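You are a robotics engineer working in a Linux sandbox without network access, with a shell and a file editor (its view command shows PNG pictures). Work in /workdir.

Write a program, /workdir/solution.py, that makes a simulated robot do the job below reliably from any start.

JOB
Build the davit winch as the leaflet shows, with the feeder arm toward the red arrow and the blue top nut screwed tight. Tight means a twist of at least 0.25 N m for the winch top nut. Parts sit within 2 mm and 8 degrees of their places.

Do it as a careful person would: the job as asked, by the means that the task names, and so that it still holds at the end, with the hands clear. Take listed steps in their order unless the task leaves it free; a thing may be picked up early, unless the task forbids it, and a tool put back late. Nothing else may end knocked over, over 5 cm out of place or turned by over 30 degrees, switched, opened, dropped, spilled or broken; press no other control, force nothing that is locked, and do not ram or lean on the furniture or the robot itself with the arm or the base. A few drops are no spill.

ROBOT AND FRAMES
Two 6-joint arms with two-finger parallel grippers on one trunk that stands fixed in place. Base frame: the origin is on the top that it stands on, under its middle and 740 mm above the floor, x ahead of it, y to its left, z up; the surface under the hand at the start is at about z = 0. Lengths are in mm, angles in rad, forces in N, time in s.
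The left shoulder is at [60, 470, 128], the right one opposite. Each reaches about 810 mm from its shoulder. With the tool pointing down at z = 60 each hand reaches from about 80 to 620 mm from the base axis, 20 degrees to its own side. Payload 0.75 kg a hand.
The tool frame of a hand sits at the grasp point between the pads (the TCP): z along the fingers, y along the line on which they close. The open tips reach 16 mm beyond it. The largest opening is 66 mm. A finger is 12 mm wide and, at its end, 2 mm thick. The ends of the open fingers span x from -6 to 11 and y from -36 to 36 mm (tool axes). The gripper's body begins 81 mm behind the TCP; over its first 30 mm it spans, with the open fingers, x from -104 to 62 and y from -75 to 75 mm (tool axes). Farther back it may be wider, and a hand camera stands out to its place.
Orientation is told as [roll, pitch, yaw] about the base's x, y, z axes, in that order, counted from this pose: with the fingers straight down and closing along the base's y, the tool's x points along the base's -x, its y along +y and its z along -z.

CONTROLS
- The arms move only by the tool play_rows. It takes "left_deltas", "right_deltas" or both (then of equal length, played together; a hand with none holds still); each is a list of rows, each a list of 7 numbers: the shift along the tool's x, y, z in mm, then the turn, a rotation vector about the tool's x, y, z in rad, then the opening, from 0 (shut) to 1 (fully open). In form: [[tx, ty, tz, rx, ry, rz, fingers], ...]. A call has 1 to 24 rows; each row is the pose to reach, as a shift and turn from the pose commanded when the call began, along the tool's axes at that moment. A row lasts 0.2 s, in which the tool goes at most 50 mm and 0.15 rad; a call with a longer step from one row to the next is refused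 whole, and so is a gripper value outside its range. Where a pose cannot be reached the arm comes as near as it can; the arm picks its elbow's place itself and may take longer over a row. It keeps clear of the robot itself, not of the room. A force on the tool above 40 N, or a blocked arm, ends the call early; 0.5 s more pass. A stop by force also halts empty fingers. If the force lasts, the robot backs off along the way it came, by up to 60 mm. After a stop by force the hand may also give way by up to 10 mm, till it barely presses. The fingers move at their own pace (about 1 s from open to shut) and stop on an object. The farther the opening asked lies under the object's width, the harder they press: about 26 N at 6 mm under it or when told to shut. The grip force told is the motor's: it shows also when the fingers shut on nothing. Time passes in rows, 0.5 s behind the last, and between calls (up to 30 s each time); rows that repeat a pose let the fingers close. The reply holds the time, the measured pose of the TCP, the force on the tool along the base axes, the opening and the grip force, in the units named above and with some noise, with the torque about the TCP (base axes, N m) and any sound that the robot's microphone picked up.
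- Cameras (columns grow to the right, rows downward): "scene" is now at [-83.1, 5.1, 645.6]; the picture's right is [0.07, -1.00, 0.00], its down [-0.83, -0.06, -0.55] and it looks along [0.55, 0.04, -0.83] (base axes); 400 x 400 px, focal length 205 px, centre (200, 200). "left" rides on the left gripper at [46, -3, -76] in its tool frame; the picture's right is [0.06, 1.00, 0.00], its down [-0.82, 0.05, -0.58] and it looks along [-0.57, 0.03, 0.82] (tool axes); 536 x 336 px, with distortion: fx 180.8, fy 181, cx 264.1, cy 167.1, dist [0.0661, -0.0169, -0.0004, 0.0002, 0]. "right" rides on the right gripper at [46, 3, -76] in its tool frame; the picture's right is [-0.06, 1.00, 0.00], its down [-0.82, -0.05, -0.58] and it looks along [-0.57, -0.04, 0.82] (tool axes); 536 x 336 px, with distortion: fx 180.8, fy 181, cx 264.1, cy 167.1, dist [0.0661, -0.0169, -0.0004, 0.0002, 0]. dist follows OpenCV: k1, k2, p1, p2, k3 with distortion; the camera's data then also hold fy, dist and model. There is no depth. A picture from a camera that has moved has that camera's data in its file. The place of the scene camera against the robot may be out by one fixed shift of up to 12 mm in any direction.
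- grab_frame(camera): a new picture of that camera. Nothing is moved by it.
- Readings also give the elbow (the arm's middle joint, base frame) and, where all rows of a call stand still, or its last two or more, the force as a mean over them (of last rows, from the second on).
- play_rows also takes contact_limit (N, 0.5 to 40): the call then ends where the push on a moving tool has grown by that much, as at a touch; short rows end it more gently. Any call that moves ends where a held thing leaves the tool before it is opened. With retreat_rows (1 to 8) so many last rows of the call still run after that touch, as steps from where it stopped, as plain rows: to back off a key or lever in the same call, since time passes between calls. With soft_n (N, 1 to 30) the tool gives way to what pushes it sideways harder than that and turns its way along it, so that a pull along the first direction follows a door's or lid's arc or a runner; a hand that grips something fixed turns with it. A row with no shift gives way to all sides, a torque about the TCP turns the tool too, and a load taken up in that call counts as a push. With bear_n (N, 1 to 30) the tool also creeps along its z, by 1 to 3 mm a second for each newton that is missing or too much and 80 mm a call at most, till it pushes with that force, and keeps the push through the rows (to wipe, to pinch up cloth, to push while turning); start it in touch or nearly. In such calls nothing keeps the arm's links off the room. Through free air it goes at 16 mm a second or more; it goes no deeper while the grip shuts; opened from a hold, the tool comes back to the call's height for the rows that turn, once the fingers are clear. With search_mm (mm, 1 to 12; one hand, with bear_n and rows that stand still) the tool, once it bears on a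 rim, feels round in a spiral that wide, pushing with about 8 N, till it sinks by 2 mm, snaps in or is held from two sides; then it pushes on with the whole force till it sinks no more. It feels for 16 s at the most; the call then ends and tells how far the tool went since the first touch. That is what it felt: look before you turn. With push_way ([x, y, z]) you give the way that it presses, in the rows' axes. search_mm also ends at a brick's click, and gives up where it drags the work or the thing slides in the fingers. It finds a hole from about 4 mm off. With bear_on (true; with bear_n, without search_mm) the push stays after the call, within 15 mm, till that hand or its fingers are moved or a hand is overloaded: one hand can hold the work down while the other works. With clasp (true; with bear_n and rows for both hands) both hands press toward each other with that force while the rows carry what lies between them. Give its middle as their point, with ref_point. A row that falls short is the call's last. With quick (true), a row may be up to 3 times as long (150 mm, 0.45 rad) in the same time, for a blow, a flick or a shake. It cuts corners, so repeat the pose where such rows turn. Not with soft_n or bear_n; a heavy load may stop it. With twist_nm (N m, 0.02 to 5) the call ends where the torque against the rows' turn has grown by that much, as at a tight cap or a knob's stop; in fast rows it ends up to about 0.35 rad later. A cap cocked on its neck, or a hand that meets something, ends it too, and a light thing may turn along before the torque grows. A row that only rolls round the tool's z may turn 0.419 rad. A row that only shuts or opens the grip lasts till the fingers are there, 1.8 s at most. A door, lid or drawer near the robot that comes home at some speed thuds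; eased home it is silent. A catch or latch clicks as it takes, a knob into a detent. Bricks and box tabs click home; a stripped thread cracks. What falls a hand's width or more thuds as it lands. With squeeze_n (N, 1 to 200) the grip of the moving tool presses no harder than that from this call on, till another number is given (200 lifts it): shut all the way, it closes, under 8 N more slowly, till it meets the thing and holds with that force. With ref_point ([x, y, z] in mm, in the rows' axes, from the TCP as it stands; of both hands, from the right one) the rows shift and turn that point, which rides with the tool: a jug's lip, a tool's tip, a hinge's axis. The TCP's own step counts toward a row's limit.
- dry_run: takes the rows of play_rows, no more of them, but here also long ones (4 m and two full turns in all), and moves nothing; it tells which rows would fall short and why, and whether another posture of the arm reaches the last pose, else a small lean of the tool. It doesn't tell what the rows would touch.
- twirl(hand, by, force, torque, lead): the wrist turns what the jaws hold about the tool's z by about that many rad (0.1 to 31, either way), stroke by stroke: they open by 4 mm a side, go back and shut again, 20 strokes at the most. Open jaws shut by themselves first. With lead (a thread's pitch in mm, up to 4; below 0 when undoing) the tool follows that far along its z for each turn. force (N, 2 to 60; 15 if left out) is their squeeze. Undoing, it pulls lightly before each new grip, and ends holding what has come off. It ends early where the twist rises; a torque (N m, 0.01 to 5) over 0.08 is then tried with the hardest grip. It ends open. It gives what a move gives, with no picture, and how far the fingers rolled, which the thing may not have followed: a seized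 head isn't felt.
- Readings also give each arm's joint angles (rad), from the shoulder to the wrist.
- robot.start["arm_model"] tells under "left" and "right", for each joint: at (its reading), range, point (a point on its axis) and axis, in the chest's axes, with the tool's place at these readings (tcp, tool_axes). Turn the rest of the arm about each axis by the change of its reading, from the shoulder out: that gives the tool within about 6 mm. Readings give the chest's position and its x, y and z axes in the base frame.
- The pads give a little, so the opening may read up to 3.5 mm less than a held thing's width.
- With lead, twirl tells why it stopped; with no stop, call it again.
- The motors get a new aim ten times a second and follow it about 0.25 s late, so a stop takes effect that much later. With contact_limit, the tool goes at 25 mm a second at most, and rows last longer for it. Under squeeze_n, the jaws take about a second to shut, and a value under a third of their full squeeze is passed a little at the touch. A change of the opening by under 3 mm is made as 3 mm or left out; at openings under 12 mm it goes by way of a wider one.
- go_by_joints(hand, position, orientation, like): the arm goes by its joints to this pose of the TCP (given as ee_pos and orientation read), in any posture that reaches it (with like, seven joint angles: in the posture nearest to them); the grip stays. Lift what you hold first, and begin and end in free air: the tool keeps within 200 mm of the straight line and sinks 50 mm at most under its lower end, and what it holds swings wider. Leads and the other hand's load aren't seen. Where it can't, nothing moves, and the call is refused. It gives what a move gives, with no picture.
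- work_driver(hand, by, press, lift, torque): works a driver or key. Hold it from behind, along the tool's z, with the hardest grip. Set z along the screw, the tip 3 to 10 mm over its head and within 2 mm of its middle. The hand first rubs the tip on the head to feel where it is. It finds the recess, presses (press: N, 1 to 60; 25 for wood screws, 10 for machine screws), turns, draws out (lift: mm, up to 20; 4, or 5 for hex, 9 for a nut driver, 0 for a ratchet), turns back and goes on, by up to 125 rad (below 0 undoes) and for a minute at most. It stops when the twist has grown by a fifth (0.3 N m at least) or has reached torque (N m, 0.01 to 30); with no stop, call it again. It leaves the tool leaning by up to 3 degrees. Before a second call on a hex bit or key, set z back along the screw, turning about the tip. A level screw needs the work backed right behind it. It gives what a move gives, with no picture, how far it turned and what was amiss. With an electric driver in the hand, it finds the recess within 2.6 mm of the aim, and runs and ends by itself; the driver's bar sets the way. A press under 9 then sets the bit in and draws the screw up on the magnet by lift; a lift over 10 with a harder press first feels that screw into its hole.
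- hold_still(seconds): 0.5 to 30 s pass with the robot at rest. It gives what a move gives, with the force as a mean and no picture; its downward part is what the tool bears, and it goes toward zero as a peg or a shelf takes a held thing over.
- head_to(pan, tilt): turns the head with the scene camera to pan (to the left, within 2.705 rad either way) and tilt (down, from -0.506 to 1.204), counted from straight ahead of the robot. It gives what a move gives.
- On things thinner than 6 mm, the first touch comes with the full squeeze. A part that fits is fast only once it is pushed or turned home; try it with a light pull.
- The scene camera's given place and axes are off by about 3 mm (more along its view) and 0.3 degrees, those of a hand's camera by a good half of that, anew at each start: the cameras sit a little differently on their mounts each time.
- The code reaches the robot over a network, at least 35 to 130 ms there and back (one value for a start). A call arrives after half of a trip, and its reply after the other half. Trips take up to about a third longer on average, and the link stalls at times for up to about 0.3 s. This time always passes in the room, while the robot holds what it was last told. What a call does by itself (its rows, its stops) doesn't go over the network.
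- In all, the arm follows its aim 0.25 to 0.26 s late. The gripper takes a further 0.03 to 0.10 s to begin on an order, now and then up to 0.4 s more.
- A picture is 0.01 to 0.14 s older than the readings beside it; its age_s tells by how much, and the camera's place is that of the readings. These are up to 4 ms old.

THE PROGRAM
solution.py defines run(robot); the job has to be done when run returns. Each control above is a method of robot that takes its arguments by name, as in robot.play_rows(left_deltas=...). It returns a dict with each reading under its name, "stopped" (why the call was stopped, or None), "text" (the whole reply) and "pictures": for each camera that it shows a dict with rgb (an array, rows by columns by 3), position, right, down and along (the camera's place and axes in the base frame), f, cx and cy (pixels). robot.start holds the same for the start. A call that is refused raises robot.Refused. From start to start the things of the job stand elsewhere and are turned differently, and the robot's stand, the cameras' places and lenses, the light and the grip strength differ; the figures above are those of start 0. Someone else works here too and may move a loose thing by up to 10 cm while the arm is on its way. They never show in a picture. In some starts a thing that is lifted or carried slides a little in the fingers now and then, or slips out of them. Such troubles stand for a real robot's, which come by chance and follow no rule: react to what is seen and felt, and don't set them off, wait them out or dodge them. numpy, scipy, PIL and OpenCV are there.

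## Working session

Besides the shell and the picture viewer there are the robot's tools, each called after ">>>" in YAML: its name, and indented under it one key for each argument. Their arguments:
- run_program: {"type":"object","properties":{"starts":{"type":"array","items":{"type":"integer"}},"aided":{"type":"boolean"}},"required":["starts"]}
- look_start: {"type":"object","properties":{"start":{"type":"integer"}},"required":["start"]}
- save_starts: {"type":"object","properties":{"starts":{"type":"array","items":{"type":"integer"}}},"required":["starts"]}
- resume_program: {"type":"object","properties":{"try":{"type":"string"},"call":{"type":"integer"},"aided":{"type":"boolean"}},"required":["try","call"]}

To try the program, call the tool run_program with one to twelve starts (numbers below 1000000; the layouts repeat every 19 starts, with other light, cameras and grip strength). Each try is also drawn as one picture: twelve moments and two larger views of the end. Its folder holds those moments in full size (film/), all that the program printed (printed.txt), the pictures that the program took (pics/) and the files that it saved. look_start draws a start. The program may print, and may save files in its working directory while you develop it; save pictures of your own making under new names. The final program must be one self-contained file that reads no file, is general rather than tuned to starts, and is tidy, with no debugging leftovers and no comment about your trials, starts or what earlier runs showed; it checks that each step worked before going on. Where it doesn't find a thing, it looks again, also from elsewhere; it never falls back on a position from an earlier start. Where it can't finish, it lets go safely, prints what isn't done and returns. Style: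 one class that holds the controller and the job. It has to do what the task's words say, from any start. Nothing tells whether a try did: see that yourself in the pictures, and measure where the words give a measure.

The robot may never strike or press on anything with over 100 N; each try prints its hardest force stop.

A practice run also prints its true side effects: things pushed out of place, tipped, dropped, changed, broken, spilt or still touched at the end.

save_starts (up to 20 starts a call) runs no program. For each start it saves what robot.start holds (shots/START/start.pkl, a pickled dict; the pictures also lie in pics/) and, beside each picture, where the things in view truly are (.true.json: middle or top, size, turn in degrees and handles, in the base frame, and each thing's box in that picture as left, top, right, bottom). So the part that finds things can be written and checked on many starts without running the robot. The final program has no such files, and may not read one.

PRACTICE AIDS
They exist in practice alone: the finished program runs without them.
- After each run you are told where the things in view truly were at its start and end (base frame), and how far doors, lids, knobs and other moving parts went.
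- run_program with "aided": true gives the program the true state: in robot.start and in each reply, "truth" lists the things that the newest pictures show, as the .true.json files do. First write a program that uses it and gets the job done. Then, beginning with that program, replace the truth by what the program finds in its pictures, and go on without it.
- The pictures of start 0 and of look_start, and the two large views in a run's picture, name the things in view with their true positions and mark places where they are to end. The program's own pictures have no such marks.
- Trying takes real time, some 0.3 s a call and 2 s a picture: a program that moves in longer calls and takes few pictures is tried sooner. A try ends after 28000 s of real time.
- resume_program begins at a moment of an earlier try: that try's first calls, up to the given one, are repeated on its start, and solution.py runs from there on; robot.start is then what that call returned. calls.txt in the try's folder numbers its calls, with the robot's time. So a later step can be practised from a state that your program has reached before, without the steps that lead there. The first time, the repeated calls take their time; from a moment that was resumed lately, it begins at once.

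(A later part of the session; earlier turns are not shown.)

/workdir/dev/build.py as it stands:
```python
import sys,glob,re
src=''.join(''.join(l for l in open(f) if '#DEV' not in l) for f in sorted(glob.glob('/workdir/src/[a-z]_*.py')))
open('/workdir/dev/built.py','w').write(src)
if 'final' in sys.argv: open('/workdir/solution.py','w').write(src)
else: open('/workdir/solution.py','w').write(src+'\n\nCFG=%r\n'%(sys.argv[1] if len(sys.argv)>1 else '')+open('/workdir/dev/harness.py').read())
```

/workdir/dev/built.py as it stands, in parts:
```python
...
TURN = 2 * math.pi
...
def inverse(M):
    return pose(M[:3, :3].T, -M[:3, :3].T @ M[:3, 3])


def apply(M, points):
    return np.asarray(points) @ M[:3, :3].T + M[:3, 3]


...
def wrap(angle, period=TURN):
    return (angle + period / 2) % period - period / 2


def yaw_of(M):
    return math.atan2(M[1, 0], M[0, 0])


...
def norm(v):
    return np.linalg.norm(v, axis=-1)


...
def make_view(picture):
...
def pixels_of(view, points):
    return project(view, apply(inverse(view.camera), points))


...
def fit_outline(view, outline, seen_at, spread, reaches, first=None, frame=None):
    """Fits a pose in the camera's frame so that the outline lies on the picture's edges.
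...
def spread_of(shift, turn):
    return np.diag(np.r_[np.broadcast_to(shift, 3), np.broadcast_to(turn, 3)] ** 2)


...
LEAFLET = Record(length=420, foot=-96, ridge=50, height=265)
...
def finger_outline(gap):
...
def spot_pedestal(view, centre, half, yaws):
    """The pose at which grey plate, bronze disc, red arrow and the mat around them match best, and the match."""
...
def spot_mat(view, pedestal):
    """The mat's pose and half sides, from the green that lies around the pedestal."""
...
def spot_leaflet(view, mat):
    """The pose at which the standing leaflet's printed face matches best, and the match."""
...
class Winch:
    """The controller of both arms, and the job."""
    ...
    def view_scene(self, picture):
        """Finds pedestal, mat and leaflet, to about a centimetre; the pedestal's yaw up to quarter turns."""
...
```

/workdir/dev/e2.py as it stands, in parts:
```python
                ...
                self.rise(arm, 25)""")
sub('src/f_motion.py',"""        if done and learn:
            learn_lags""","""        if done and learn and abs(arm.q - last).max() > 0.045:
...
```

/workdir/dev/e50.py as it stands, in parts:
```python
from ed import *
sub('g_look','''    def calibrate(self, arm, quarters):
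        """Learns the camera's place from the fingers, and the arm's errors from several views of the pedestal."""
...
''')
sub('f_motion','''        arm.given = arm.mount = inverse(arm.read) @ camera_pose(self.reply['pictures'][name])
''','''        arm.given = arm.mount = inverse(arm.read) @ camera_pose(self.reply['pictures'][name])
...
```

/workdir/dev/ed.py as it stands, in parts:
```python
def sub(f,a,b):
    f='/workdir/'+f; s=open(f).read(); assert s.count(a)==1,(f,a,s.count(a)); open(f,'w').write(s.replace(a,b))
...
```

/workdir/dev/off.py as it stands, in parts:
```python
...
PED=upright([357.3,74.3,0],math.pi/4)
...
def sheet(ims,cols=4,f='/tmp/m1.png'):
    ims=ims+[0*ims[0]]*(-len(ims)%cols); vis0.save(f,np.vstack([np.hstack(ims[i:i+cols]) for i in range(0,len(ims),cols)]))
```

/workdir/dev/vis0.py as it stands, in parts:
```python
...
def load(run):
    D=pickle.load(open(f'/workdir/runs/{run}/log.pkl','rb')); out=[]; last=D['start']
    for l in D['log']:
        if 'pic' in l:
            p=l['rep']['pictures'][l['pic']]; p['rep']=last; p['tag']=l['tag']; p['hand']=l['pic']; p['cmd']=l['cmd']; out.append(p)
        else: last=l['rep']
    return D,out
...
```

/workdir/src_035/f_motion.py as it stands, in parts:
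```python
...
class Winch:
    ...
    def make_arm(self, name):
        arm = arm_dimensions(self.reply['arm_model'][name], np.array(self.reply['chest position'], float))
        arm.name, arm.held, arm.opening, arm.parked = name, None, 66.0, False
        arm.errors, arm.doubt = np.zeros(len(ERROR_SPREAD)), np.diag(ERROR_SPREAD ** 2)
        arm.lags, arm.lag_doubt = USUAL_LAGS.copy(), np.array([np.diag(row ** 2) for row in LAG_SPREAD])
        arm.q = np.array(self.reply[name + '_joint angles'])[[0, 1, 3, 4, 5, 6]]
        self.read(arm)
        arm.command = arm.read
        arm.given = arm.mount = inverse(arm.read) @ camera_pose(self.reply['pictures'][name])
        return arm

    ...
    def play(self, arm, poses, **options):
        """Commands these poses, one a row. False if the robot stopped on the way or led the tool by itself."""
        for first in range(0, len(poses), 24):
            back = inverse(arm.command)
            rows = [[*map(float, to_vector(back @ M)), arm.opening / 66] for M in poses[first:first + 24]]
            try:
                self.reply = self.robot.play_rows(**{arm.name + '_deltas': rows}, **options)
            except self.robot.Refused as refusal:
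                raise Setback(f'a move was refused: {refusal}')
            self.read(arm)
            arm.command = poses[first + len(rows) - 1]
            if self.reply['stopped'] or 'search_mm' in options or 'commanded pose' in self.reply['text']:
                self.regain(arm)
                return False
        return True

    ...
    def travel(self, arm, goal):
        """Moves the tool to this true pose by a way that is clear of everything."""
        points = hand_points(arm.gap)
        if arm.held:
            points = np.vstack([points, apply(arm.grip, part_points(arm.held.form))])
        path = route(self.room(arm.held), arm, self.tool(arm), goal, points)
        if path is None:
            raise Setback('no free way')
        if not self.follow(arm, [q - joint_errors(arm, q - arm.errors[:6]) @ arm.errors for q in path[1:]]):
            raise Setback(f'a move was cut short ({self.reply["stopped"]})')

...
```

View /tmp/m1.png

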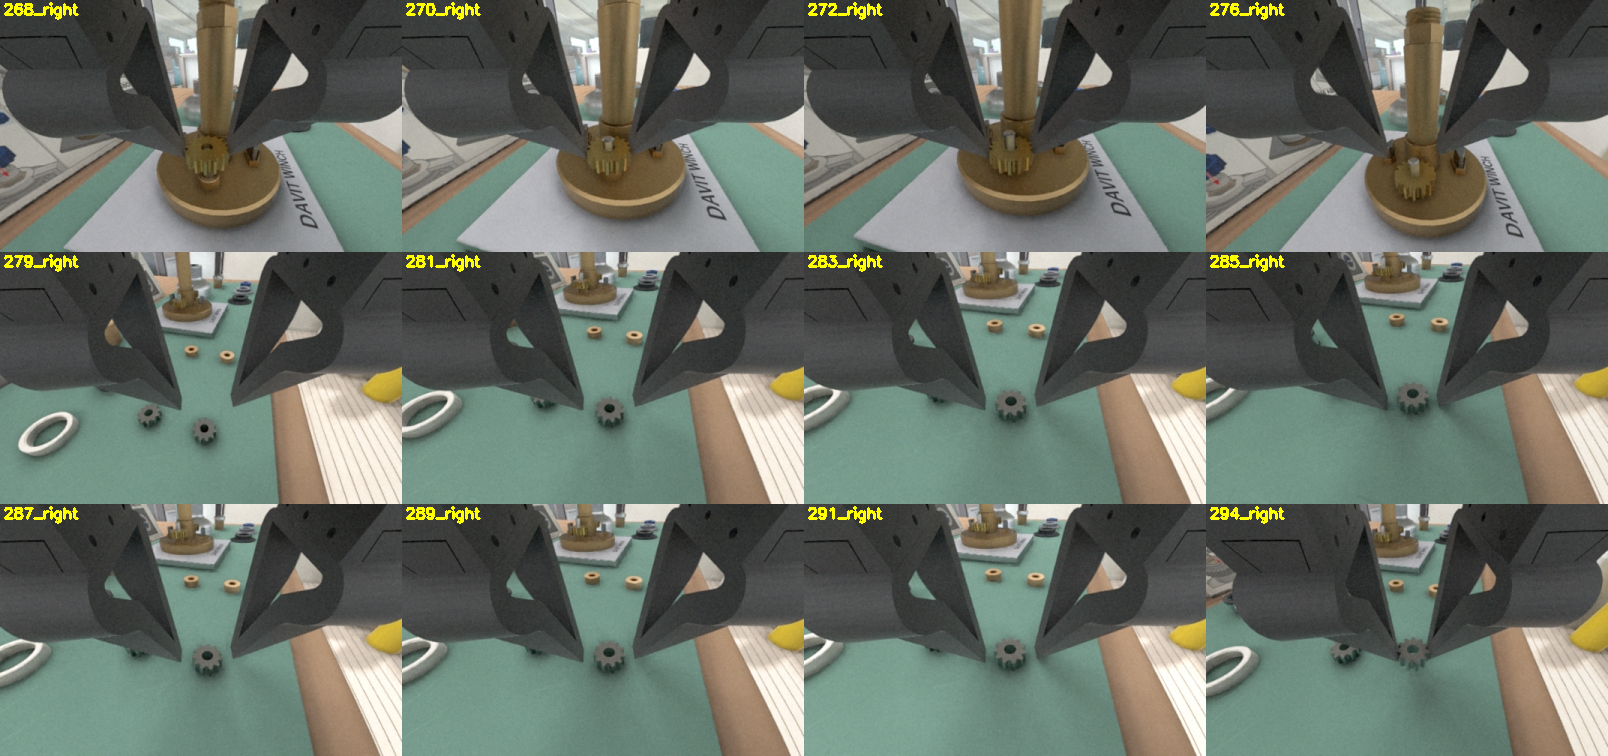

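```bash
cd /workdir/dev; sed -i "s#sub('g_look'#sub('src/g_look.py'#; s#sub('f_motion'#sub('src/f_motion.py'#" e50.py; cat >> e50.py <<'EOF'
sub('src/f_motion.py','''            if self.reply['stopped'] or 'search_mm' in options or 'commanded pose' in self.reply['text']:
''','''            arm.stopped = self.reply['stopped']
            if arm.stopped or 'search_mm' in options or 'commanded pose' in self.reply['text']:
''')
sub('src/f_motion.py','''({self.reply["stopped"]})''','''({arm.stopped})''')
sub('src/f_motion.py','''        arm.name, arm.held, arm.opening, arm.parked = name, None, 66.0, False
''','''        arm.name, arm.held, arm.opening, arm.parked, arm.stopped = name, None, 66.0, False, None
''')
EOF
python3 e50.py; cd ..; python3 dev/build.py final; awk 'length>120' solution.py | wc -l; cat dev/p2.py | head -50
```

```text
0
from off import *
from built import *
import built
from t4 import TRUE
class R: Refused=KeyError
class Stub(Winch):
    def regain(s,arm): pass
    def play(s,arm,poses,**k): arm.command=poses[-1]; return True
    def follow(s,arm,path,pace=1.,learn=True,**k):
        room=s.room(arm.held)
        for q in path: s.minlink=min(s.minlink,link_clearance(room,arm,q))
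        s.dist+=np.abs(np.diff(np.vstack([arm.q,path]),axis=0)).max(1).sum()
        arm.q=np.array(path[-1]); arm.command=arm.read=forward(arm,arm.q)[0]; return True
    def nudge(s,arm,goal,point,learn=True): return s.straight(arm,goal)
    def set_gap(s,arm,gap): arm.opening=gap; arm.gap=gap or s.width-1.5
    def look(s,arm): return None
    def sight_pedestal(s,*a): return True
    def spot_again(s,*a): return True
    def follow_part(s,*a): pass
    def watch(s,*a,**k): pass
    def seen_at(s,*a): return True
    def lower(s,arm,goal,level,guided=True):
        s.body=min(s.body,(clearance(s.room(arm.held),apply(s.carrying(arm,goal,max(level,goal[2,3])),HAND_BODY)),arm.held.kind)); super().lower(arm,goal,max(level,goal[2,3]),guided)
    body=(99,'')
    def travel(s,arm,goal):
        t=time.time(); super().travel(arm,goal); s.slow=max(s.slow,time.time()-t)
    def next_leg(s,step):
        l=super().next_leg(step); part=l.part; s.width=l.hold.width; k=link_clearance(s.room(),l.arm,joints_for(l.arm,shifted(grasp_pose(part.form,part.place,l.hold,l.tilt),-l.arm.errors[FOOT])))
        s.txt.append('%s%s:%s%.0f/%.1f'%(('UP ' if l.rights else '')+('' if l.gates else 'RELAY '),part.kind[:5],l.arm.name[0],np.degrees(l.tilt),l.cost)+('(%.0f)'%k if k<20 else '')); return l
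    def survey(s,*a,**k): pass
    def recover(s,leg): s.failed=(leg,leg.part); raise Setback('stub')
def mk(n,rng=None):
    r=R(); r.start=pickle.load(open(f'/workdir/shots/{n}/start.pkl','rb')); w=Stub(r)
    v=make_view(r.start['pictures']['scene']); M,m=spot_pedestal(v,(350,0),300,np.radians([45])); w.mat=spot_mat(v,M); L,_=spot_leaflet(v,w.mat)
    off=np.r_[rng.uniform(-10,10,2),0] if rng else np.zeros(3)
    w.leaflet=shifted(L,PED[:3,3]-M[:3,3]+off); w.mat.place=shifted(w.mat.place,PED[:3,3]-M[:3,3]+off); w.pedestal=shifted(PED,off); w.floor=MAT
    for a in w.arms: a.errors[FOOT]=off
    for k,x,y in TRUE:
        f=SHAPES[k]; w.loose.append(Record(kind=k,form=f,holder=f.holder,place=upright(np.array([x,y,f.rests])+off,math.pi/4)))
    w.txt=[]; w.minlink=99; w.dist=0; w.slow=0
    return w
if __name__=='__main__':
  for n in map(int,sys.argv[1:]):
    t=time.time(); w=mk(n,np.random.default_rng(n))
    for a in w.arms: w.park(a)
    try:
        for st in STEPS: w.fit(st)
        a,y,k=w.plan_strokes(159); w.use(a); w.travel(a,w.over_nut(y,184)); w.txt.append('stroke %s %.1f'%(a.name,k)); w.leave()
    except Setback as e: w.txt.append('FAIL %s'%e)
    print(n,w.body,w.leaflet[:2,3].round(),'link %.0f dist %.0f slow %.1f t %.0f'%(w.minlink,w.dist,w.slow,time.time()-t),' '.join(w.txt),flush=True)
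```

>>> save_starts:
  starts: [380,381,382,383,384,385,386,387,388,389,391,393,394,395,396,399,400,401,402,403]

```text
shots/380: start.pkl, pics/000_scene.true.json, pics/000_right.true.json, pics/000_left.true.json
shots/381: start.pkl, pics/000_scene.true.json, pics/000_right.true.json, pics/000_left.true.json
shots/382: start.pkl, pics/000_scene.true.json, pics/000_right.true.json, pics/000_left.true.json
shots/383: start.pkl, pics/000_scene.true.json, pics/000_right.true.json, pics/000_left.true.json
shots/384: start.pkl, pics/000_scene.true.json, pics/000_right.true.json, pics/000_left.true.json
shots/385: start.pkl, pics/000_scene.true.json, pics/000_right.true.json, pics/000_left.true.json
shots/386: start.pkl, pics/000_scene.true.json, pics/000_right.true.json, pics/000_left.true.json
shots/387: start.pkl, pics/000_scene.true.json, pics/000_right.true.json, pics/000_left.true.json
shots/388: start.pkl, pics/000_scene.true.json, pics/000_right.true.json, pics/000_left.true.json
shots/389: start.pkl, pics/000_scene.true.json, pics/000_right.true.json, pics/000_left.true.json
shots/391: start.pkl, pics/000_scene.true.json, pics/000_right.true.json, pics/000_left.true.json
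shots/393: start.pkl, pics/000_scene.true.json, pics/000_right.true.json, pics/000_left.true.json
shots/394: start.pkl, pics/000_scene.true.json, pics/000_right.true.json, pics/000_left.true.json
shots/395: start.pkl, pics/000_scene.true.json, pics/000_right.true.json, pics/000_left.true.json
shots/396: start.pkl, pics/000_scene.true.json, pics/000_right.true.json, pics/000_left.true.json
shots/399: start.pkl, pics/000_scene.true.json, pics/000_right.true.json, pics/000_left.true.json
shots/400: start.pkl, pics/000_scene.true.json, pics/000_right.true.json, pics/000_left.true.json
shots/401: start.pkl, pics/000_scene.true.json, pics/000_right.true.json, pics/000_left.true.json
shots/402: start.pkl, pics/000_scene.true.json, pics/000_right.true.json, pics/000_left.true.json
shots/403: start.pkl, pics/000_scene.true.json, pics/000_right.true.json, pics/000_left.true.json
```

```bash
ls /workdir/shots | tr '\n' ' '
```

```text
0 1 11 13 14 15 16 2 3 380 381 382 383 384 385 386 387 388 389 391 393 394 395 396 399 4 400 401 402 403 5 6 7 8 9 
```

>>> save_starts:
  starts: [404,405,406,407,408,410,412,413,414,415,418,419,420,421,422,423,424,425,426,427]

```text
start 404: the simulator could not run this start; take another
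shots/405: start.pkl, pics/000_scene.true.json, pics/000_right.true.json, pics/000_left.true.json
shots/406: start.pkl, pics/000_scene.true.json, pics/000_right.true.json, pics/000_left.true.json
shots/407: start.pkl, pics/000_scene.true.json, pics/000_right.true.json, pics/000_left.true.json
shots/408: start.pkl, pics/000_scene.true.json, pics/000_right.true.json, pics/000_left.true.json
shots/410: start.pkl, pics/000_scene.true.json, pics/000_right.true.json, pics/000_left.true.json
shots/412: start.pkl, pics/000_scene.true.json, pics/000_right.true.json, pics/000_left.true.json
start 413: the simulator could not run this start; take another
shots/414: start.pkl, pics/000_scene.true.json, pics/000_right.true.json, pics/000_left.true.json
shots/415: start.pkl, pics/000_scene.true.json, pics/000_right.true.json, pics/000_left.true.json
shots/418: start.pkl, pics/000_scene.true.json, pics/000_right.true.json, pics/000_left.true.json
shots/419: start.pkl, pics/000_scene.true.json, pics/000_right.true.json, pics/000_left.true.json
shots/420: start.pkl, pics/000_scene.true.json, pics/000_right.true.json, pics/000_left.true.json
shots/421: start.pkl, pics/000_scene.true.json, pics/000_right.true.json, pics/000_left.true.json
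shots/422: start.pkl, pics/000_scene.true.json, pics/000_right.true.json, pics/000_left.true.json
start 423: the simulator could not run this start; take another
start 424: the simulator could not run this start; take another
shots/425: start.pkl, pics/000_scene.true.json, pics/000_right.true.json, pics/000_left.true.json
shots/426: start.pkl, pics/000_scene.true.json, pics/000_right.true.json, pics/000_left.true.json
shots/427: start.pkl, pics/000_scene.true.json, pics/000_right.true.json, pics/000_left.true.json
```

```bash
cd /workdir/dev; cat > z28.py <<'EOF'
from off import *
import json,os
# the first steps of the program on saved starts: camera places, pedestal, mat, leaflet
class R:
    Refused=KeyError
    def grab_frame(s,camera): return s.start
rows=[]
for n in sorted(int(x) for x in os.listdir('/workdir/shots') if int(x)>=int(sys.argv[1])):
    r=R(); r.start=pickle.load(open(f'/workdir/shots/{n}/start.pkl','rb')); w=Winch(r); t=''
    for a in w.arms:
        w.place_camera(a); v=make_view(r.start['pictures'][a.name])
        f=fit_outline(v,lambda eye:finger_outline(66),inverse(a.given),spread_of((1.3,1.3,2),0.002),(12,7,4,2,2),frame=np.eye(4))
        d=norm((inverse(f.pose)-a.mount)[:3,3]); rows.append((a.mount-a.given)[:3,3])
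        t+=' %s %.2f %s%s'%(a.name[0],a.mount_support,rows[-1].round(0),' OLD-WRONG %.2f'%f.support if d>.8 else '')
    ok=w.view_scene(r.start['pictures']['scene'])
    T=json.load(open(f'/workdir/shots/{n}/pics/000_scene.true.json')); T=T if isinstance(T,list) else T.get('things',T)
    L=[x for x in T if 'leaflet' in x['name']]
    dp=w.pedestal[:2,3]-PED[:2,3] if w.pedestal is not None else None
    dl=(apply(w.leaflet,(0,(LEAFLET.foot-LEAFLET.foot)/2,0))[:2]-dp-L[0]['middle'][:2]).round() if ok and L else None
    print(n,t,'| scene',ok,dp if dp is None else dp.round(),'%.0f'%np.degrees(wrap(yaw_of(w.pedestal)-math.pi/4,TURN/4)) if dp is not None else '', 'mat',np.sort(w.mat.half).round() if w.mat else None,'leaf',dl,flush=True)
print(np.std(rows,0),abs(np.array(rows)).max(0))
EOF
python3 z28.py 380 2>&1 | tail -45
```

```text
Traceback (most recent call last):
  File "/workdir/dev/z28.py", line 19, in <module>
    dl=(apply(w.leaflet,(0,(LEAFLET.foot-LEAFLET.foot)/2,0))[:2]-dp-L[0]['middle'][:2]).round() if ok and L else None
                                                                    ~~~~^^^^^^^^^^
KeyError: 'middle'
```

```bash
cd /workdir/dev; python3 -c "
import json;T=json.load(open('/workdir/shots/380/pics/000_scene.true.json'));print([x for x in T if 'leaflet' in x['name']])"; sed -i "s/L\[0\]\['middle'\]\[:2\]/np.array([v for k,v in L[0].items() if k.startswith(('middle','mid','cent'))][0][:2])/" z28.py; python3 z28.py 380 2>&1 | tail -45
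```

```text
380  l 0.99 [-0.  1. -1.] r 0.97 [ 2.  1. -3.] | scene True [-2.  5.] 0 mat [161. 419.] leaf [-8. -5.]
381  l 1.00 [-1. -0.  2.] r 0.99 [ 2. -2.  1.] | scene True [ 2. -5.] -0 mat [163. 417.] leaf None
382  l 0.96 [ 3. -0. -4.] r 0.99 [-3. -1.  2.] | scene True [2. 8.] 0 mat [165. 420.] leaf None
383  l 1.00 [-2.  1.  1.] r 1.00 [ 0.  1. -0.] | scene True [3. 1.] 0 mat [160. 416.] leaf [-5. -3.]
384  l 0.94 [ 0. -0. -2.] r 0.96 [-2. -0. -0.] | scene True [ 5. -6.] -0 mat [163. 416.] leaf [3. 5.]
385  l 0.99 [0. 0. 1.] r 1.00 [-1.  3. -1.] | scene False [-2. 11.] 0 mat [167. 427.] leaf None
386  l 1.00 [-1. -2.  1.] r 1.00 [ 1. -1. -2.] | scene True [2. 4.] -0 mat [163. 420.] leaf [-5. -2.]
387  l 0.96 [ 2. -1. -2.] r 1.00 [-0. -1. -2.] | scene True [-1.  0.] 0 mat [164. 416.] leaf None
388  l 0.99 [-1.  3. -1.] r 1.00 [-1.  2.  0.] | scene True [5. 4.] -0 mat [163. 420.] leaf [-4. -1.]
389  l 0.97 [-0. -0.  1.] r 0.96 [ 1. -1. -3.] | scene True [ 1. -2.] -0 mat [163. 421.] leaf None
391  l 0.99 [-1.  1. -0.] r 0.99 [-2. -1. -1.] | scene True [2. 3.] -0 mat [161. 417.] leaf None
393  l 1.00 [-1. -1.  0.] r 1.00 [-1.  1. -1.] | scene True [5. 8.] 0 mat [161. 414.] leaf [-4. -2.]
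394  l 0.93 [ 2. -0. -1.] r 1.00 [-1.  2. -2.] | scene True [5. 6.] -0 mat [164. 416.] leaf None
395  l 0.99 [-1.  0. -1.] r 1.00 [-4.  2.  3.] | scene True [5. 1.] 0 mat [163. 421.] leaf None
396  l 0.94 [-0. -0. -1.] r 0.99 [-0.  1.  1.] | scene True [1. 3.] -0 mat [163. 420.] leaf None
399  l 0.94 [-0. -1. -2.] r 0.97 [ 3.  1. -1.] | scene True [-9.  2.] -0 mat [163. 414.] leaf None
400  l 0.99 [ 0. -1.  1.] r 1.00 [-2.  2.  2.] | scene True [5. 9.] 0 mat [163. 416.] leaf None
401  l 0.99 [ 0.  2. -1.] r 0.99 [-0. -3.  1.] | scene True [ 3. -2.] -0 mat [163. 416.] leaf [-10.   0.]
402  l 0.97 [ 2. -0. -2.] r 0.99 [-0.  1.  1.] | scene True [0. 7.] 0 mat [163. 417.] leaf None
403  l 0.99 [ 0. -0. -3.] r 0.97 [ 1. -0. -3.] | scene True [-1.  4.] -0 mat [163. 416.] leaf None
405  l 0.99 [1. 1. 1.] r 0.97 [-4. -1.  4.] | scene True [-1.  6.] 0 mat [166. 423.] leaf None
406  l 0.97 [ 1. -2. -4.] r 1.00 [-2.  2. -0.] | scene True [-1.  6.] -0 mat [160. 416.] leaf None
407  l 0.94 [ 3.  1. -3.] r 1.00 [-1.  2.  0.] | scene True [3. 7.] -0 mat [163. 419.] leaf None
408  l 0.97 [-0.  1. -5.] r 0.96 [ 0.  1. -2.] | scene True [6. 5.] 0 mat [165. 421.] leaf None
410  l 0.97 [ 0. -0. -1.] r 0.99 [-1. -1.  1.] | scene True [ 6. -7.] 0 mat [164. 424.] leaf [-5. -5.]
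412  l 0.96 [-0. -1.  0.] r 1.00 [-0. -2. -3.] | scene True [2. 1.] 0 mat [164. 422.] leaf [-6. -3.]
414  l 0.96 [-0. -1. -2.] r 1.00 [ 1.  0. -0.] | scene True [ 4. -1.] -0 mat [163. 423.] leaf None
415  l 0.96 [-1. -0. -1.] r 1.00 [ 3.  1. -2.] | scene True [0. 9.] 0 mat [168. 435.] leaf None
418  l 1.00 [ 2.  2. -1.] r 1.00 [ 1. -0.  0.] | scene True [-4.  3.] -0 mat [164. 424.] leaf [-5. -3.]
419  l 0.97 [-0.  2. -3.] r 0.99 [-1.  3. -1.] | scene True [10. -2.] -0 mat [163. 420.] leaf None
420  l 1.00 [-1.  1. -1.] r 0.94 [-4. -0.  3.] | scene True [-0. 11.] -0 mat [166. 432.] leaf None
421  l 1.00 [-3.  1.  1.] r 1.00 [ 3. -0. -3.] | scene True [ 8. -9.] -0 mat [163. 419.] leaf [-6.  0.]
422  l 0.94 [ 1.  1. -0.] r 0.99 [1. 1. 1.] | scene True [-2. 10.] 0 mat [161. 414.] leaf [-7. -2.]
425  l 0.99 [-2.  3.  3.] r 1.00 [ 1. -0.  0.] | scene True [-3.  5.] 0 mat [164. 417.] leaf None
426  l 0.96 [-2. -0. -2.] r 1.00 [ 1. -1. -1.] | scene True [6. 5.] 0 mat [163. 419.] leaf [-5. -3.]
427  l 1.00 [ 0.  1. -1.] r 0.97 [-0.  1. -0.] | scene True [7. 8.] 0 mat [164. 421.] leaf None
[1.6  1.28 1.73] [4.28 3.03 5.02]Traceback (most recent call last):
  File "<string>", line 2, in <module>
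    import json;T=json.load(open('/workdir/shots/380/pics/000_scene.true.json'));print([x for x in T if 'leaflet' in x['name']])
                                                                                                                     ~^^^^^^^^
TypeError: string indices must be integers, not 'str'
```

```bash
cd /workdir/dev; cat > z29.py <<'EOF'
from off import *
import json,os
res=[]
for n in sorted(int(x) for x in os.listdir('/workdir/shots')):
    S=pickle.load(open(f'/workdir/shots/{n}/start.pkl','rb')); v=make_view(S['pictures']['scene'])
    M,m=spot_pedestal(v,(350,0),300,np.radians(np.arange(0,90,10))); mat=spot_mat(v,M); L,k=spot_leaflet(v,mat)
    im=cv2.resize(v.rgb,None,fx=1,fy=1)
    c=[(s*210,y,z) for y,z,ss in((-96,2,(-1,1)),(50,265,(1,-1))) for s in ss]
    cv2.polylines(im,[np.round(pixels_of(v,apply(L,c))).astype(np.int32)],True,(255,0,255),1); cv2.putText(im,'%d %.2f %.2f'%(n,m,k),(5,390),0,.6,(255,255,0),2)
    res.append((k,m,n,im,L))
res.sort(key=lambda r:r[0]); print([(r[2],round(r[0],2)) for r in res[:12]]); print('ped',sorted(round(r[1],2) for r in res)[:8])
print('leaflet x,y,yaw range',np.min([[*r[4][:2,3],np.degrees(yaw_of(r[4]))] for r in res],0),np.max([[*r[4][:2,3],np.degrees(yaw_of(r[4]))] for r in res],0))
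sheet([r[3] for r in res[:4]],4)
EOF
python3 z29.py
```

```text
[(385, 0.38), (13, 0.66), (410, 0.67), (16, 0.74), (422, 0.75), (408, 0.75), (418, 0.78), (401, 0.79), (394, 0.79), (421, 0.79), (381, 0.8), (8, 0.8)]
ped [0.65, 0.78, 0.79, 0.79, 0.79, 0.81, 0.82, 0.82]
leaflet x,y,yaw range [ 139.76 -281.07 -134.85] [448.93 296.46  49.49]
```

View /tmp/m1.png

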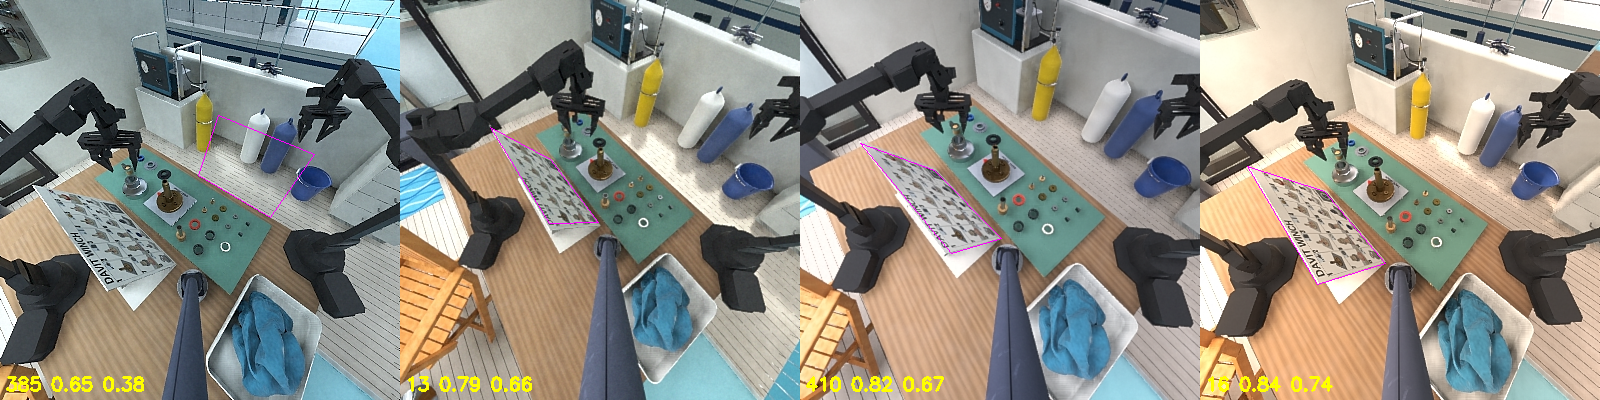

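```bash
cd /workdir; ls; wc -l src/*; cat src/d_find.py
```

```text
dev
pics
runs
shots
solution.py
src
src_019
src_020
src_021
src_030
src_035
start0
  146 src/a_geometry.py
  172 src/b_vision.py
  213 src/c_shapes.py
  301 src/d_find.py
  228 src/e_plan.py
  182 src/f_motion.py
  287 src/g_look.py
  394 src/h_job.py
 1923 total
from c_shapes import *  #DEV


# ---------------------------------------------------------------- coarse search in a picture

def from_above(view, centre, z, half, step):
    """The picture redrawn as a map of the level z (rows along y, columns along x), and where it shows anything."""
    ticks = np.arange(-round(half / step), round(half / step) + 1) * step
    places = np.stack([*np.meshgrid(centre[0] + ticks, centre[1] + ticks), np.full((len(ticks),) * 2, z)], -1)
    points = apply(inverse(view.camera), places)
    uv = project(view, points)
    return Record(rgb=sample(view.soft, uv), places=places, step=step, shown=(points[..., 2] > 15) & in_sight(view, uv))


def greenness(rgb):
    r, g, b = np.moveaxis(rgb, -1, 0)
    return np.clip((g - r) / (g + 6) / 0.12 - 0.4, 0, 1) * (g > 0.92 * b)


def slide(image, kernel):
    return cv2.filter2D(image.astype(np.float32), -1, kernel.astype(np.float32), borderType=cv2.BORDER_CONSTANT)


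def spot_pedestal(view, centre, half, yaws):
    """The pose at which grey plate, bronze disc, red arrow and the mat around them match best, and the match."""
    chart = from_above(view, centre, PLATE_TOP + 4, half + 130, 3.0)
    _, warm, red = np.moveaxis(tints(chart.rgb), -1, 0)
    green = greenness(chart.rgb)
    arrow = np.clip((red - 0.55) / 0.3, 0, 1)
    bronze = np.clip((warm - 0.25) / 0.25, 0, 1) * (1 - arrow)
    grey = np.clip(1.5 - (abs(warm) + abs(red)) / 0.3, 0, 1) * (1 - green) * (chart.rgb.mean(-1) > 45)
    ticks = np.arange(-44, 45) * chart.step
    cells = np.stack(np.meshgrid(ticks, ticks), -1)
    best = (-1.0, None)
    for yaw in yaws:
        x, y = np.moveaxis(cells @ rot(2, yaw)[:2, :2], -1, 0)
        beyond, radius = np.maximum(abs(x) - 90, abs(y) - 85), np.hypot(x, y)
        regions = [(bronze, radius < 56, 0.25), (grey, (radius > 66) & (beyond < -2), 0.35),
                   (green, (beyond > 3) & (beyond < 18), 0.3), (arrow, np.hypot(x - 72, y) < 9, 0.1)]
        match = sum(weight * slide(look * chart.shown, region)
                    / np.maximum(slide(chart.shown, region), 0.6 * region.sum()) for look, region, weight in regions)
        at = np.unravel_index(match.argmax(), match.shape)
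        if match[at] > best[0]:
            best = (float(match[at]), upright([*chart.places[at][:2], 0], yaw))
    return best[1], best[0]


def spot_mat(view, pedestal):
    """The mat's pose and half sides, from the green that lies around the pedestal."""
    chart = from_above(view, pedestal[:2, 3], MAT, 600, 4.0)
    green = ((greenness(chart.rgb) > 0.6) & chart.shown).astype(np.uint8)
    green = cv2.morphologyEx(green, cv2.MORPH_OPEN, np.ones((3, 3), np.uint8))
    around = norm(chart.places[..., :2] - pedestal[:2, 3]) < 115
    pieces = cv2.connectedComponents(cv2.dilate(green | around, np.ones((5, 5), np.uint8)))[1]
    mat = (pieces == pieces[around][0]) & (green > 0)
    centre, sides, angle = cv2.minAreaRect(chart.places[mat][:, :2].astype(np.float32))
    return Record(place=upright([*centre, MAT], math.radians(angle)), half=np.array(sides) / 2)


def spot_leaflet(view, mat):
    """The pose at which the standing leaflet's printed face matches best, and the match."""
    _, warm, red = np.moveaxis(tints(view.soft), -1, 0)
    grey = view.soft.mean(-1)
    level = cv2.blur(grey, (7, 7))
    paper = np.clip((0.36 - warm) / 0.1, 0, 1) * np.clip((red + 0.12) / 0.08, 0, 1) * np.clip(level / 25 - 2, 0, 1)
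    printed = paper * np.clip(cv2.blur(abs(grey - level), (7, 7)) / (level + 10) / 0.06, 0, 1)
    looks = np.dstack([printed, paper]).astype(np.float32)
    long, high = np.linspace(-0.95, 0.95, 9), np.linspace(0.05, 0.95, 5)
    inside = block(long, high, (0,))
    outside = np.vstack([block(long, (-0.07, 1.07), (0,)), block((-1.08, 1.08), high, (0,))])
    along, up, _ = np.vstack([inside, outside]).T
    face = np.c_[along * LEAFLET.length / 2, LEAFLET.foot + up * (LEAFLET.ridge - LEAFLET.foot), up * LEAFLET.height]

    def best_of(centre, half, step, yaws):
        ticks = np.arange(-half, half + 1, step)
        places = block(centre[0] + ticks, centre[1] + ticks, (0,))
        matches = []
        for yaw in yaws:
            seen = sample(looks, pixels_of(view, places[:, None] + face @ rot(2, yaw).T))
            fronts = (mat.place[:3, 3] - places) @ heading(yaw - math.pi / 2) > -LEAFLET.foot
            matches.append((seen[:, :len(inside), 0].mean(1) - 0.6 * seen[:, len(inside):, 1].mean(1)) * fronts)
        i, j = np.unravel_index(np.argmax(matches), np.shape(matches))
        return upright(places[j], yaws[i]), float(matches[i][j])

    place, _ = best_of(mat.place[:2, 3], 440, 20, yaw_of(mat.place) + np.radians(
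        [side + off for side in (0, 90, 180, 270) for off in (-8, 0, 8)]))
    place, match = best_of(place[:2, 3], 60, 4, yaw_of(place) + np.radians(np.arange(-8, 8.1, 1)))
    corners = [(side * LEAFLET.length / 2, y, z) for y, z, sides in (
        (LEAFLET.foot, 2, (-1, 1)), (LEAFLET.ridge, LEAFLET.height, (1, -1))) for side in sides]
    edges = np.vstack([segment(a, b, 25, 0.05) for a, b in zip(corners, corners[1:] + corners[:1])])
    place = view.camera @ fit_outline(view, lambda eye: edges, inverse(view.camera) @ place,
                                      spread_of((15, 15, 3), (0.005, 0.005, 0.04)), (5, 4, 3, 2)).pose
    return upright([*place[:2, 3], 0], yaw_of(place)), match


def colour_code(rgb):
    """Brightness, red over green and blue over green, as logarithms."""
    r, g, b = np.moveaxis(np.log(rgb + 8), -1, 0)
    return np.stack([(r + g + b) / 3, r - g, b - g], -1)


def flat_outline(form, eye):
    """Points and directions of the edges by which a part is told, as they fall on the level of its face."""
    z = form.face[0]
    if not form.standing:
        edges = part_outline(form, 1e4 * UP, form.holder)
        edges = edges[(abs(edges[:, 2] - z) < 0.3) & (edges[:, 5] == 0)]
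        return edges[:, :2], edges[:, 3:5]
    edges = part_outline(form, eye)
    a, b = [(eye + (points - eye) * (z - eye[2]) / (points[:, 2:] - eye[2]))[:, :2]
            for points in (edges[:, :3], edges[:, :3] + 0.1 * edges[:, 3:])]
    return a, (b - a) / (norm(b - a)[:, None] + 1e-9)


def spot_part(view, form, place, half, most):
    """The poses, in the plane of this one and within half of it, at which such a part's face matches best."""
    step = 0.8 if max(form.radius, form.yaws / 4) < 18 else 1.25
    z, inner, outer = form.face
    yaws = np.arange(form.yaws) * form.period / form.yaws
    local = Record(**{**vars(view), 'camera': inverse(place) @ view.camera})
    outlines = [flat_outline(form, local.camera[:3, 3] @ rot(2, yaw)) for yaw in yaws]
    size = int(max(norm(points).max() for points, _ in outlines) / step) + 2
    chart = from_above(local, (0, 0), z, half + size * step, step)
    around = from_above(view, place[:2, 3], MAT, half + 90, 4.0)
    mat = around.shown & (greenness(around.rgb) > 0.9)
    if mat.sum() < 30:
        return []
    code = colour_code(chart.rgb)
    slope = cv2.Sobel(code, -1, 1, 0, scale=0.25 / step) + 1j * cv2.Sobel(code, -1, 0, 1, scale=0.25 / step)
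    field = (slope ** 2 * (1, 3, 3)).sum(-1) * chart.shown
    field = cv2.GaussianBlur(np.dstack([field.real, field.imag]) / (abs(field) + 0.012)[..., None], (0, 0), 0.7)
    radius = np.hypot(*np.mgrid[-size:size + 1, -size:size + 1]) * step
    face = (radius >= inner) & (radius <= outer)
    share = slide(chart.shown, face) / face.sum()
    ground = np.median(colour_code(around.rgb[mat]), 0)
    colour = slide((code - ground) * chart.shown[..., None], face) / (face.sum() * np.maximum(share, 0.05))[..., None]
    misfit = norm((colour - np.clip(colour, *form.colour)) * (2, 4, 4))
    best, turn = np.full(share.shape, -1.0), np.zeros(share.shape)
    for yaw, (points, ways) in zip(yaws, outlines):
        R = rot(2, yaw)[:2, :2]
        at, way = np.round(points @ R.T / step).astype(int) + size, ways @ R.T
        kernel = np.zeros(face.shape, complex)
        np.add.at(kernel, (at[:, 1], at[:, 0]), -(way[:, 0] + 1j * way[:, 1]) ** 2 / len(points))
        match = slide(field[..., 0], kernel.real) + slide(field[..., 1], kernel.imag)
        turn[match > best], best = yaw, np.maximum(best, match)
    best = np.where((share > 0.6) & (norm(chart.places[..., :2]) < half), best - misfit, -1)
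    found = []
    while len(found) < most and best.max() > 0.15:
        at = np.unravel_index(best.argmax(), best.shape)
        found.append(Record(place=place @ upright([*chart.places[at][:2], 0], turn[at]), match=best[at]))
        best[norm(chart.places - chart.places[at]) < outer + 5] = -1
    return found


def spot_closer(view, form, place):
    """The best matches near a rough one. A part that lies askew is tried leaning every way."""
    face = pose(p=form.face[0] * UP)
    leans = [tilt * heading(way) for tilt in (0.22, 0.42) for way in np.arange(0, TURN, TURN / 8) if form.askew]
    hits = [hit for lean in [(0, 0, 0), *leans]
            for hit in spot_part(view, form, place @ face @ from_vector((0, 0, 0, *lean)) @ inverse(face), 8, 1)]
    return hits[:1] + sorted(hits[1:], key=lambda hit: -hit.match)[:2]


# ---------------------------------------------------------------- how far the arms are from their readings
# The errors are: six joint offsets, the give of five joints under weight, a shift of the arm's foot, six joint
# offsets that are forgotten as the arm moves on, and the shift and turn of the loose part that is being watched.

ERROR_SPREAD = np.r_[0.02, 0.012, 0.012, 0.035, 0.035, 0.045, np.full(5, 0.006), 14.0, 14.0, 2.0,
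                     0.0012, 0.0012, 0.0012, 0.002, 0.002, 0.002, np.zeros(6)]
FOOT, PASSING, WATCHED = slice(11, 14), slice(14, 20), slice(20, 26)


def joint_loads(arm, q):
    """How heavily the arm's own weight bears on each joint; about 1 is usual."""
    tool, points, axes = forward(arm, q)
    places = [(points[1] + points[2]) / 2, (points[2] + points[3]) / 2, (points[3] + tool[:3, 3]) / 2]
    loads = np.zeros(6)
    for place, mass, joints in zip(places, (0.8, 0.7, 1.0), (2, 4, 6)):
        loads[:joints] -= mass * (np.cross(place - points, UP) * axes).sum(1)[:joints]
    return loads / [1, 600, 400, 100, 100, 100]


def joint_errors(arm, q):
    """Matrix that turns the errors into joint angles at this posture."""
    return np.hstack([np.eye(6), np.diag(joint_loads(arm, q))[:, 1:], np.zeros((6, 3)), np.eye(6), np.zeros((6, 6))])


def true_pose(arm, q, read):
    """Where the tool truly is, and how it moves (shift, turn; base axes) with each of the errors."""
    E = joint_errors(arm, q)
    tool, points, axes = forward(arm, q + E @ arm.errors)
    G = jacobian(tool, points, axes) @ E
    G[:3, FOOT] = np.eye(3)
    return shifted(tool @ inverse(forward(arm, q)[0]) @ read, arm.errors[FOOT]), G


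def within_reach(arm, tool):
    """The joint angles for this true pose; where the arm is a little short, the hand leans about the TCP."""
    tool = shifted(tool, -arm.errors[FOOT])
    for _ in range(30):
        wrist = tool[:3, 3] - arm.hand * tool[:3, 2] - arm.shoulder
        if norm(wrist) > arm.upper + arm.fore - 2:
            axis = np.cross(tool[:3, 2], wrist)
            tool = pose(cv2.Rodrigues(0.01 * axis / norm(axis))[0] @ tool[:3, :3], tool[:3, 3])
    return joints_for(arm, tool)


def readings_for(arm, tool):
    """The joint readings at which the tool truly has this pose; None if out of reach."""
    q = within_reach(arm, tool)
    if q is None:
        return None
    guess = q - arm.errors[:6]
    return q - joint_errors(arm, guess) @ arm.errors


def depth_doubt(form, seen_at):
    """A small part's distance is hard to tell from its size: the spread along the ray, in the part's frame."""
    ray = inverse(seen_at)[:3, 3] - form.height / 2 * UP
    along = np.r_[ray * (0.003 + 0.0011 * norm(ray) / max(form.radius, form.height / 3)), 0, 0, 0]
    return np.outer(along, along)


def play_in_grip(arm, shift, turn):
    """The spread of a held part's pose, from its play about the pads along the tool's axes."""
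    carry = adjoint(inverse(arm.grip) @ pose(p=PADS))
    spin = np.max(turn) * (3 if 0 < arm.held.form.period < TURN else 0.5)
    return carry @ spread_of(shift, turn) @ carry.T + spread_of(0.01, (1e-4, 1e-4, spin))


def observe(arm, view, outline, place, reaches, least, first=None, form=None):
    """Fits the pedestal or a part that is expected at place, and refines the errors from it. None if it doesn't fit."""
    tool, G = true_pose(arm, view.joints, view.read)
    camera = tool @ arm.mount
    expected = inverse(camera) @ place
    G = -adjoint(inverse(place) @ pose(p=tool[:3, 3])) @ G
    jitter = adjoint(inverse(place) @ camera)
    noise = jitter @ spread_of(0.1, 0.0007) @ jitter.T
    if form:
        G[:, WATCHED] = np.eye(6)
        noise += depth_doubt(form, expected) + spread_of((0.1, 0.1, 0.15), (0.006, 0.006, 0.01))
    total = G @ arm.doubt @ G.T + noise
    fit = fit_outline(view, outline, expected, total, reaches, None if first is None else inverse(camera) @ first)
    if fit.support < least[0] or fit.count < least[1]:
        return None
    surprise = np.linalg.solve(total, to_vector(inverse(expected) @ fit.pose))
    gain = np.linalg.solve(total, G @ arm.doubt).T
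    fit.errors = arm.errors + arm.doubt @ G.T @ surprise
    fit.doubt = arm.doubt - gain @ (total - 3 * fit.spread @ np.linalg.solve(total + 2 * fit.spread, total)) @ gain.T
    fit.doubt = (fit.doubt + fit.doubt.T) / 2
    fit.place, fit.errors[WATCHED] = place @ from_vector(fit.errors[WATCHED]), 0
    fit.oddness = math.sqrt(max(0.0, surprise @ total @ surprise))
    return fit


def watch_anew(arm, form, doubt):
    """Starts to watch a part whose place is known to about doubt."""
    arm.doubt[WATCHED] = arm.doubt[:, WATCHED] = 0
    rise, lean = (1.5 * doubt, 0.12) if form.askew else (0, 0)
    arm.doubt[WATCHED, WATCHED] = spread_of((doubt, doubt, rise), (lean, lean, 0.15 if form.period else 1e-4))


def forget(arm, travel):
    """The passing errors fade with the angle that the joints have travelled."""
    keep = np.ones(len(ERROR_SPREAD))
    keep[PASSING] = np.exp(-abs(travel) / 0.15 - norm(travel) / 0.6 - 0.02)
    arm.errors = arm.errors * keep
    arm.doubt = arm.doubt * np.outer(keep, keep) + np.diag((1 - keep ** 2) * ERROR_SPREAD ** 2)


# ---------------------------------------------------------------- how far the joints end from their commands
# For each joint: a constant, the sag under load, the friction, its growth with load, and the sag under a held part.

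USUAL_LAGS = np.array([[0, 0, 2.5, 0, 0], [8.5, 15, 13, 8, 12], [0, 0, 7, 0, 6],
                       [0, 0, 4, 0, 0], [1.5, 7, 3.2, 0, 0], [0, 0, 3.5, 0, 0]]) / 1000
LAG_SPREAD = np.array([[1, 0, 1.5, 0, 0], [3, 5, 2, 3, 12], [3, 3, 2, 0, 12],
                       [4, 4, 2, 0, 8], [3, 4, 1.5, 0, 12], [3, 0, 1.5, 0, 0]]) / 1000
LAG_NOISE = np.array([2, 4, 4, 4, 4, 4]) / 1000


def lag_terms(arm, q, way):
    load = joint_loads(arm, q) - (0, 1.1, 0, 0, 0, 0)
    return np.c_[np.ones(6), load, -way * np.ones(6), -way * load, np.full(6, arm.held.form.weight if arm.held else 0)]


def lag_at(arm, q, way):
    """How far each joint ends beyond its command when it gets to q going up (1) or down (-1)."""
    return (lag_terms(arm, q, way) * arm.lags).sum(1)


def learn_lags(arm, lag, moved):
    """Refines the lags of the joints that have just moved freely."""
    terms = lag_terms(arm, arm.q, np.sign(moved))
    for j in np.flatnonzero(abs(moved) > 0.008):
        arm.lag_doubt[j, 0, 0] += 0.0005 ** 2
        link = arm.lag_doubt[j] @ terms[j]
        total = terms[j] @ link + LAG_NOISE[j] ** 2
        surprise = lag[j] - terms[j] @ arm.lags[j]
        total = max(total, surprise ** 2 / 4)
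        arm.lags[j] += link * surprise / total
        arm.lag_doubt[j] -= np.outer(link, link) / total
```

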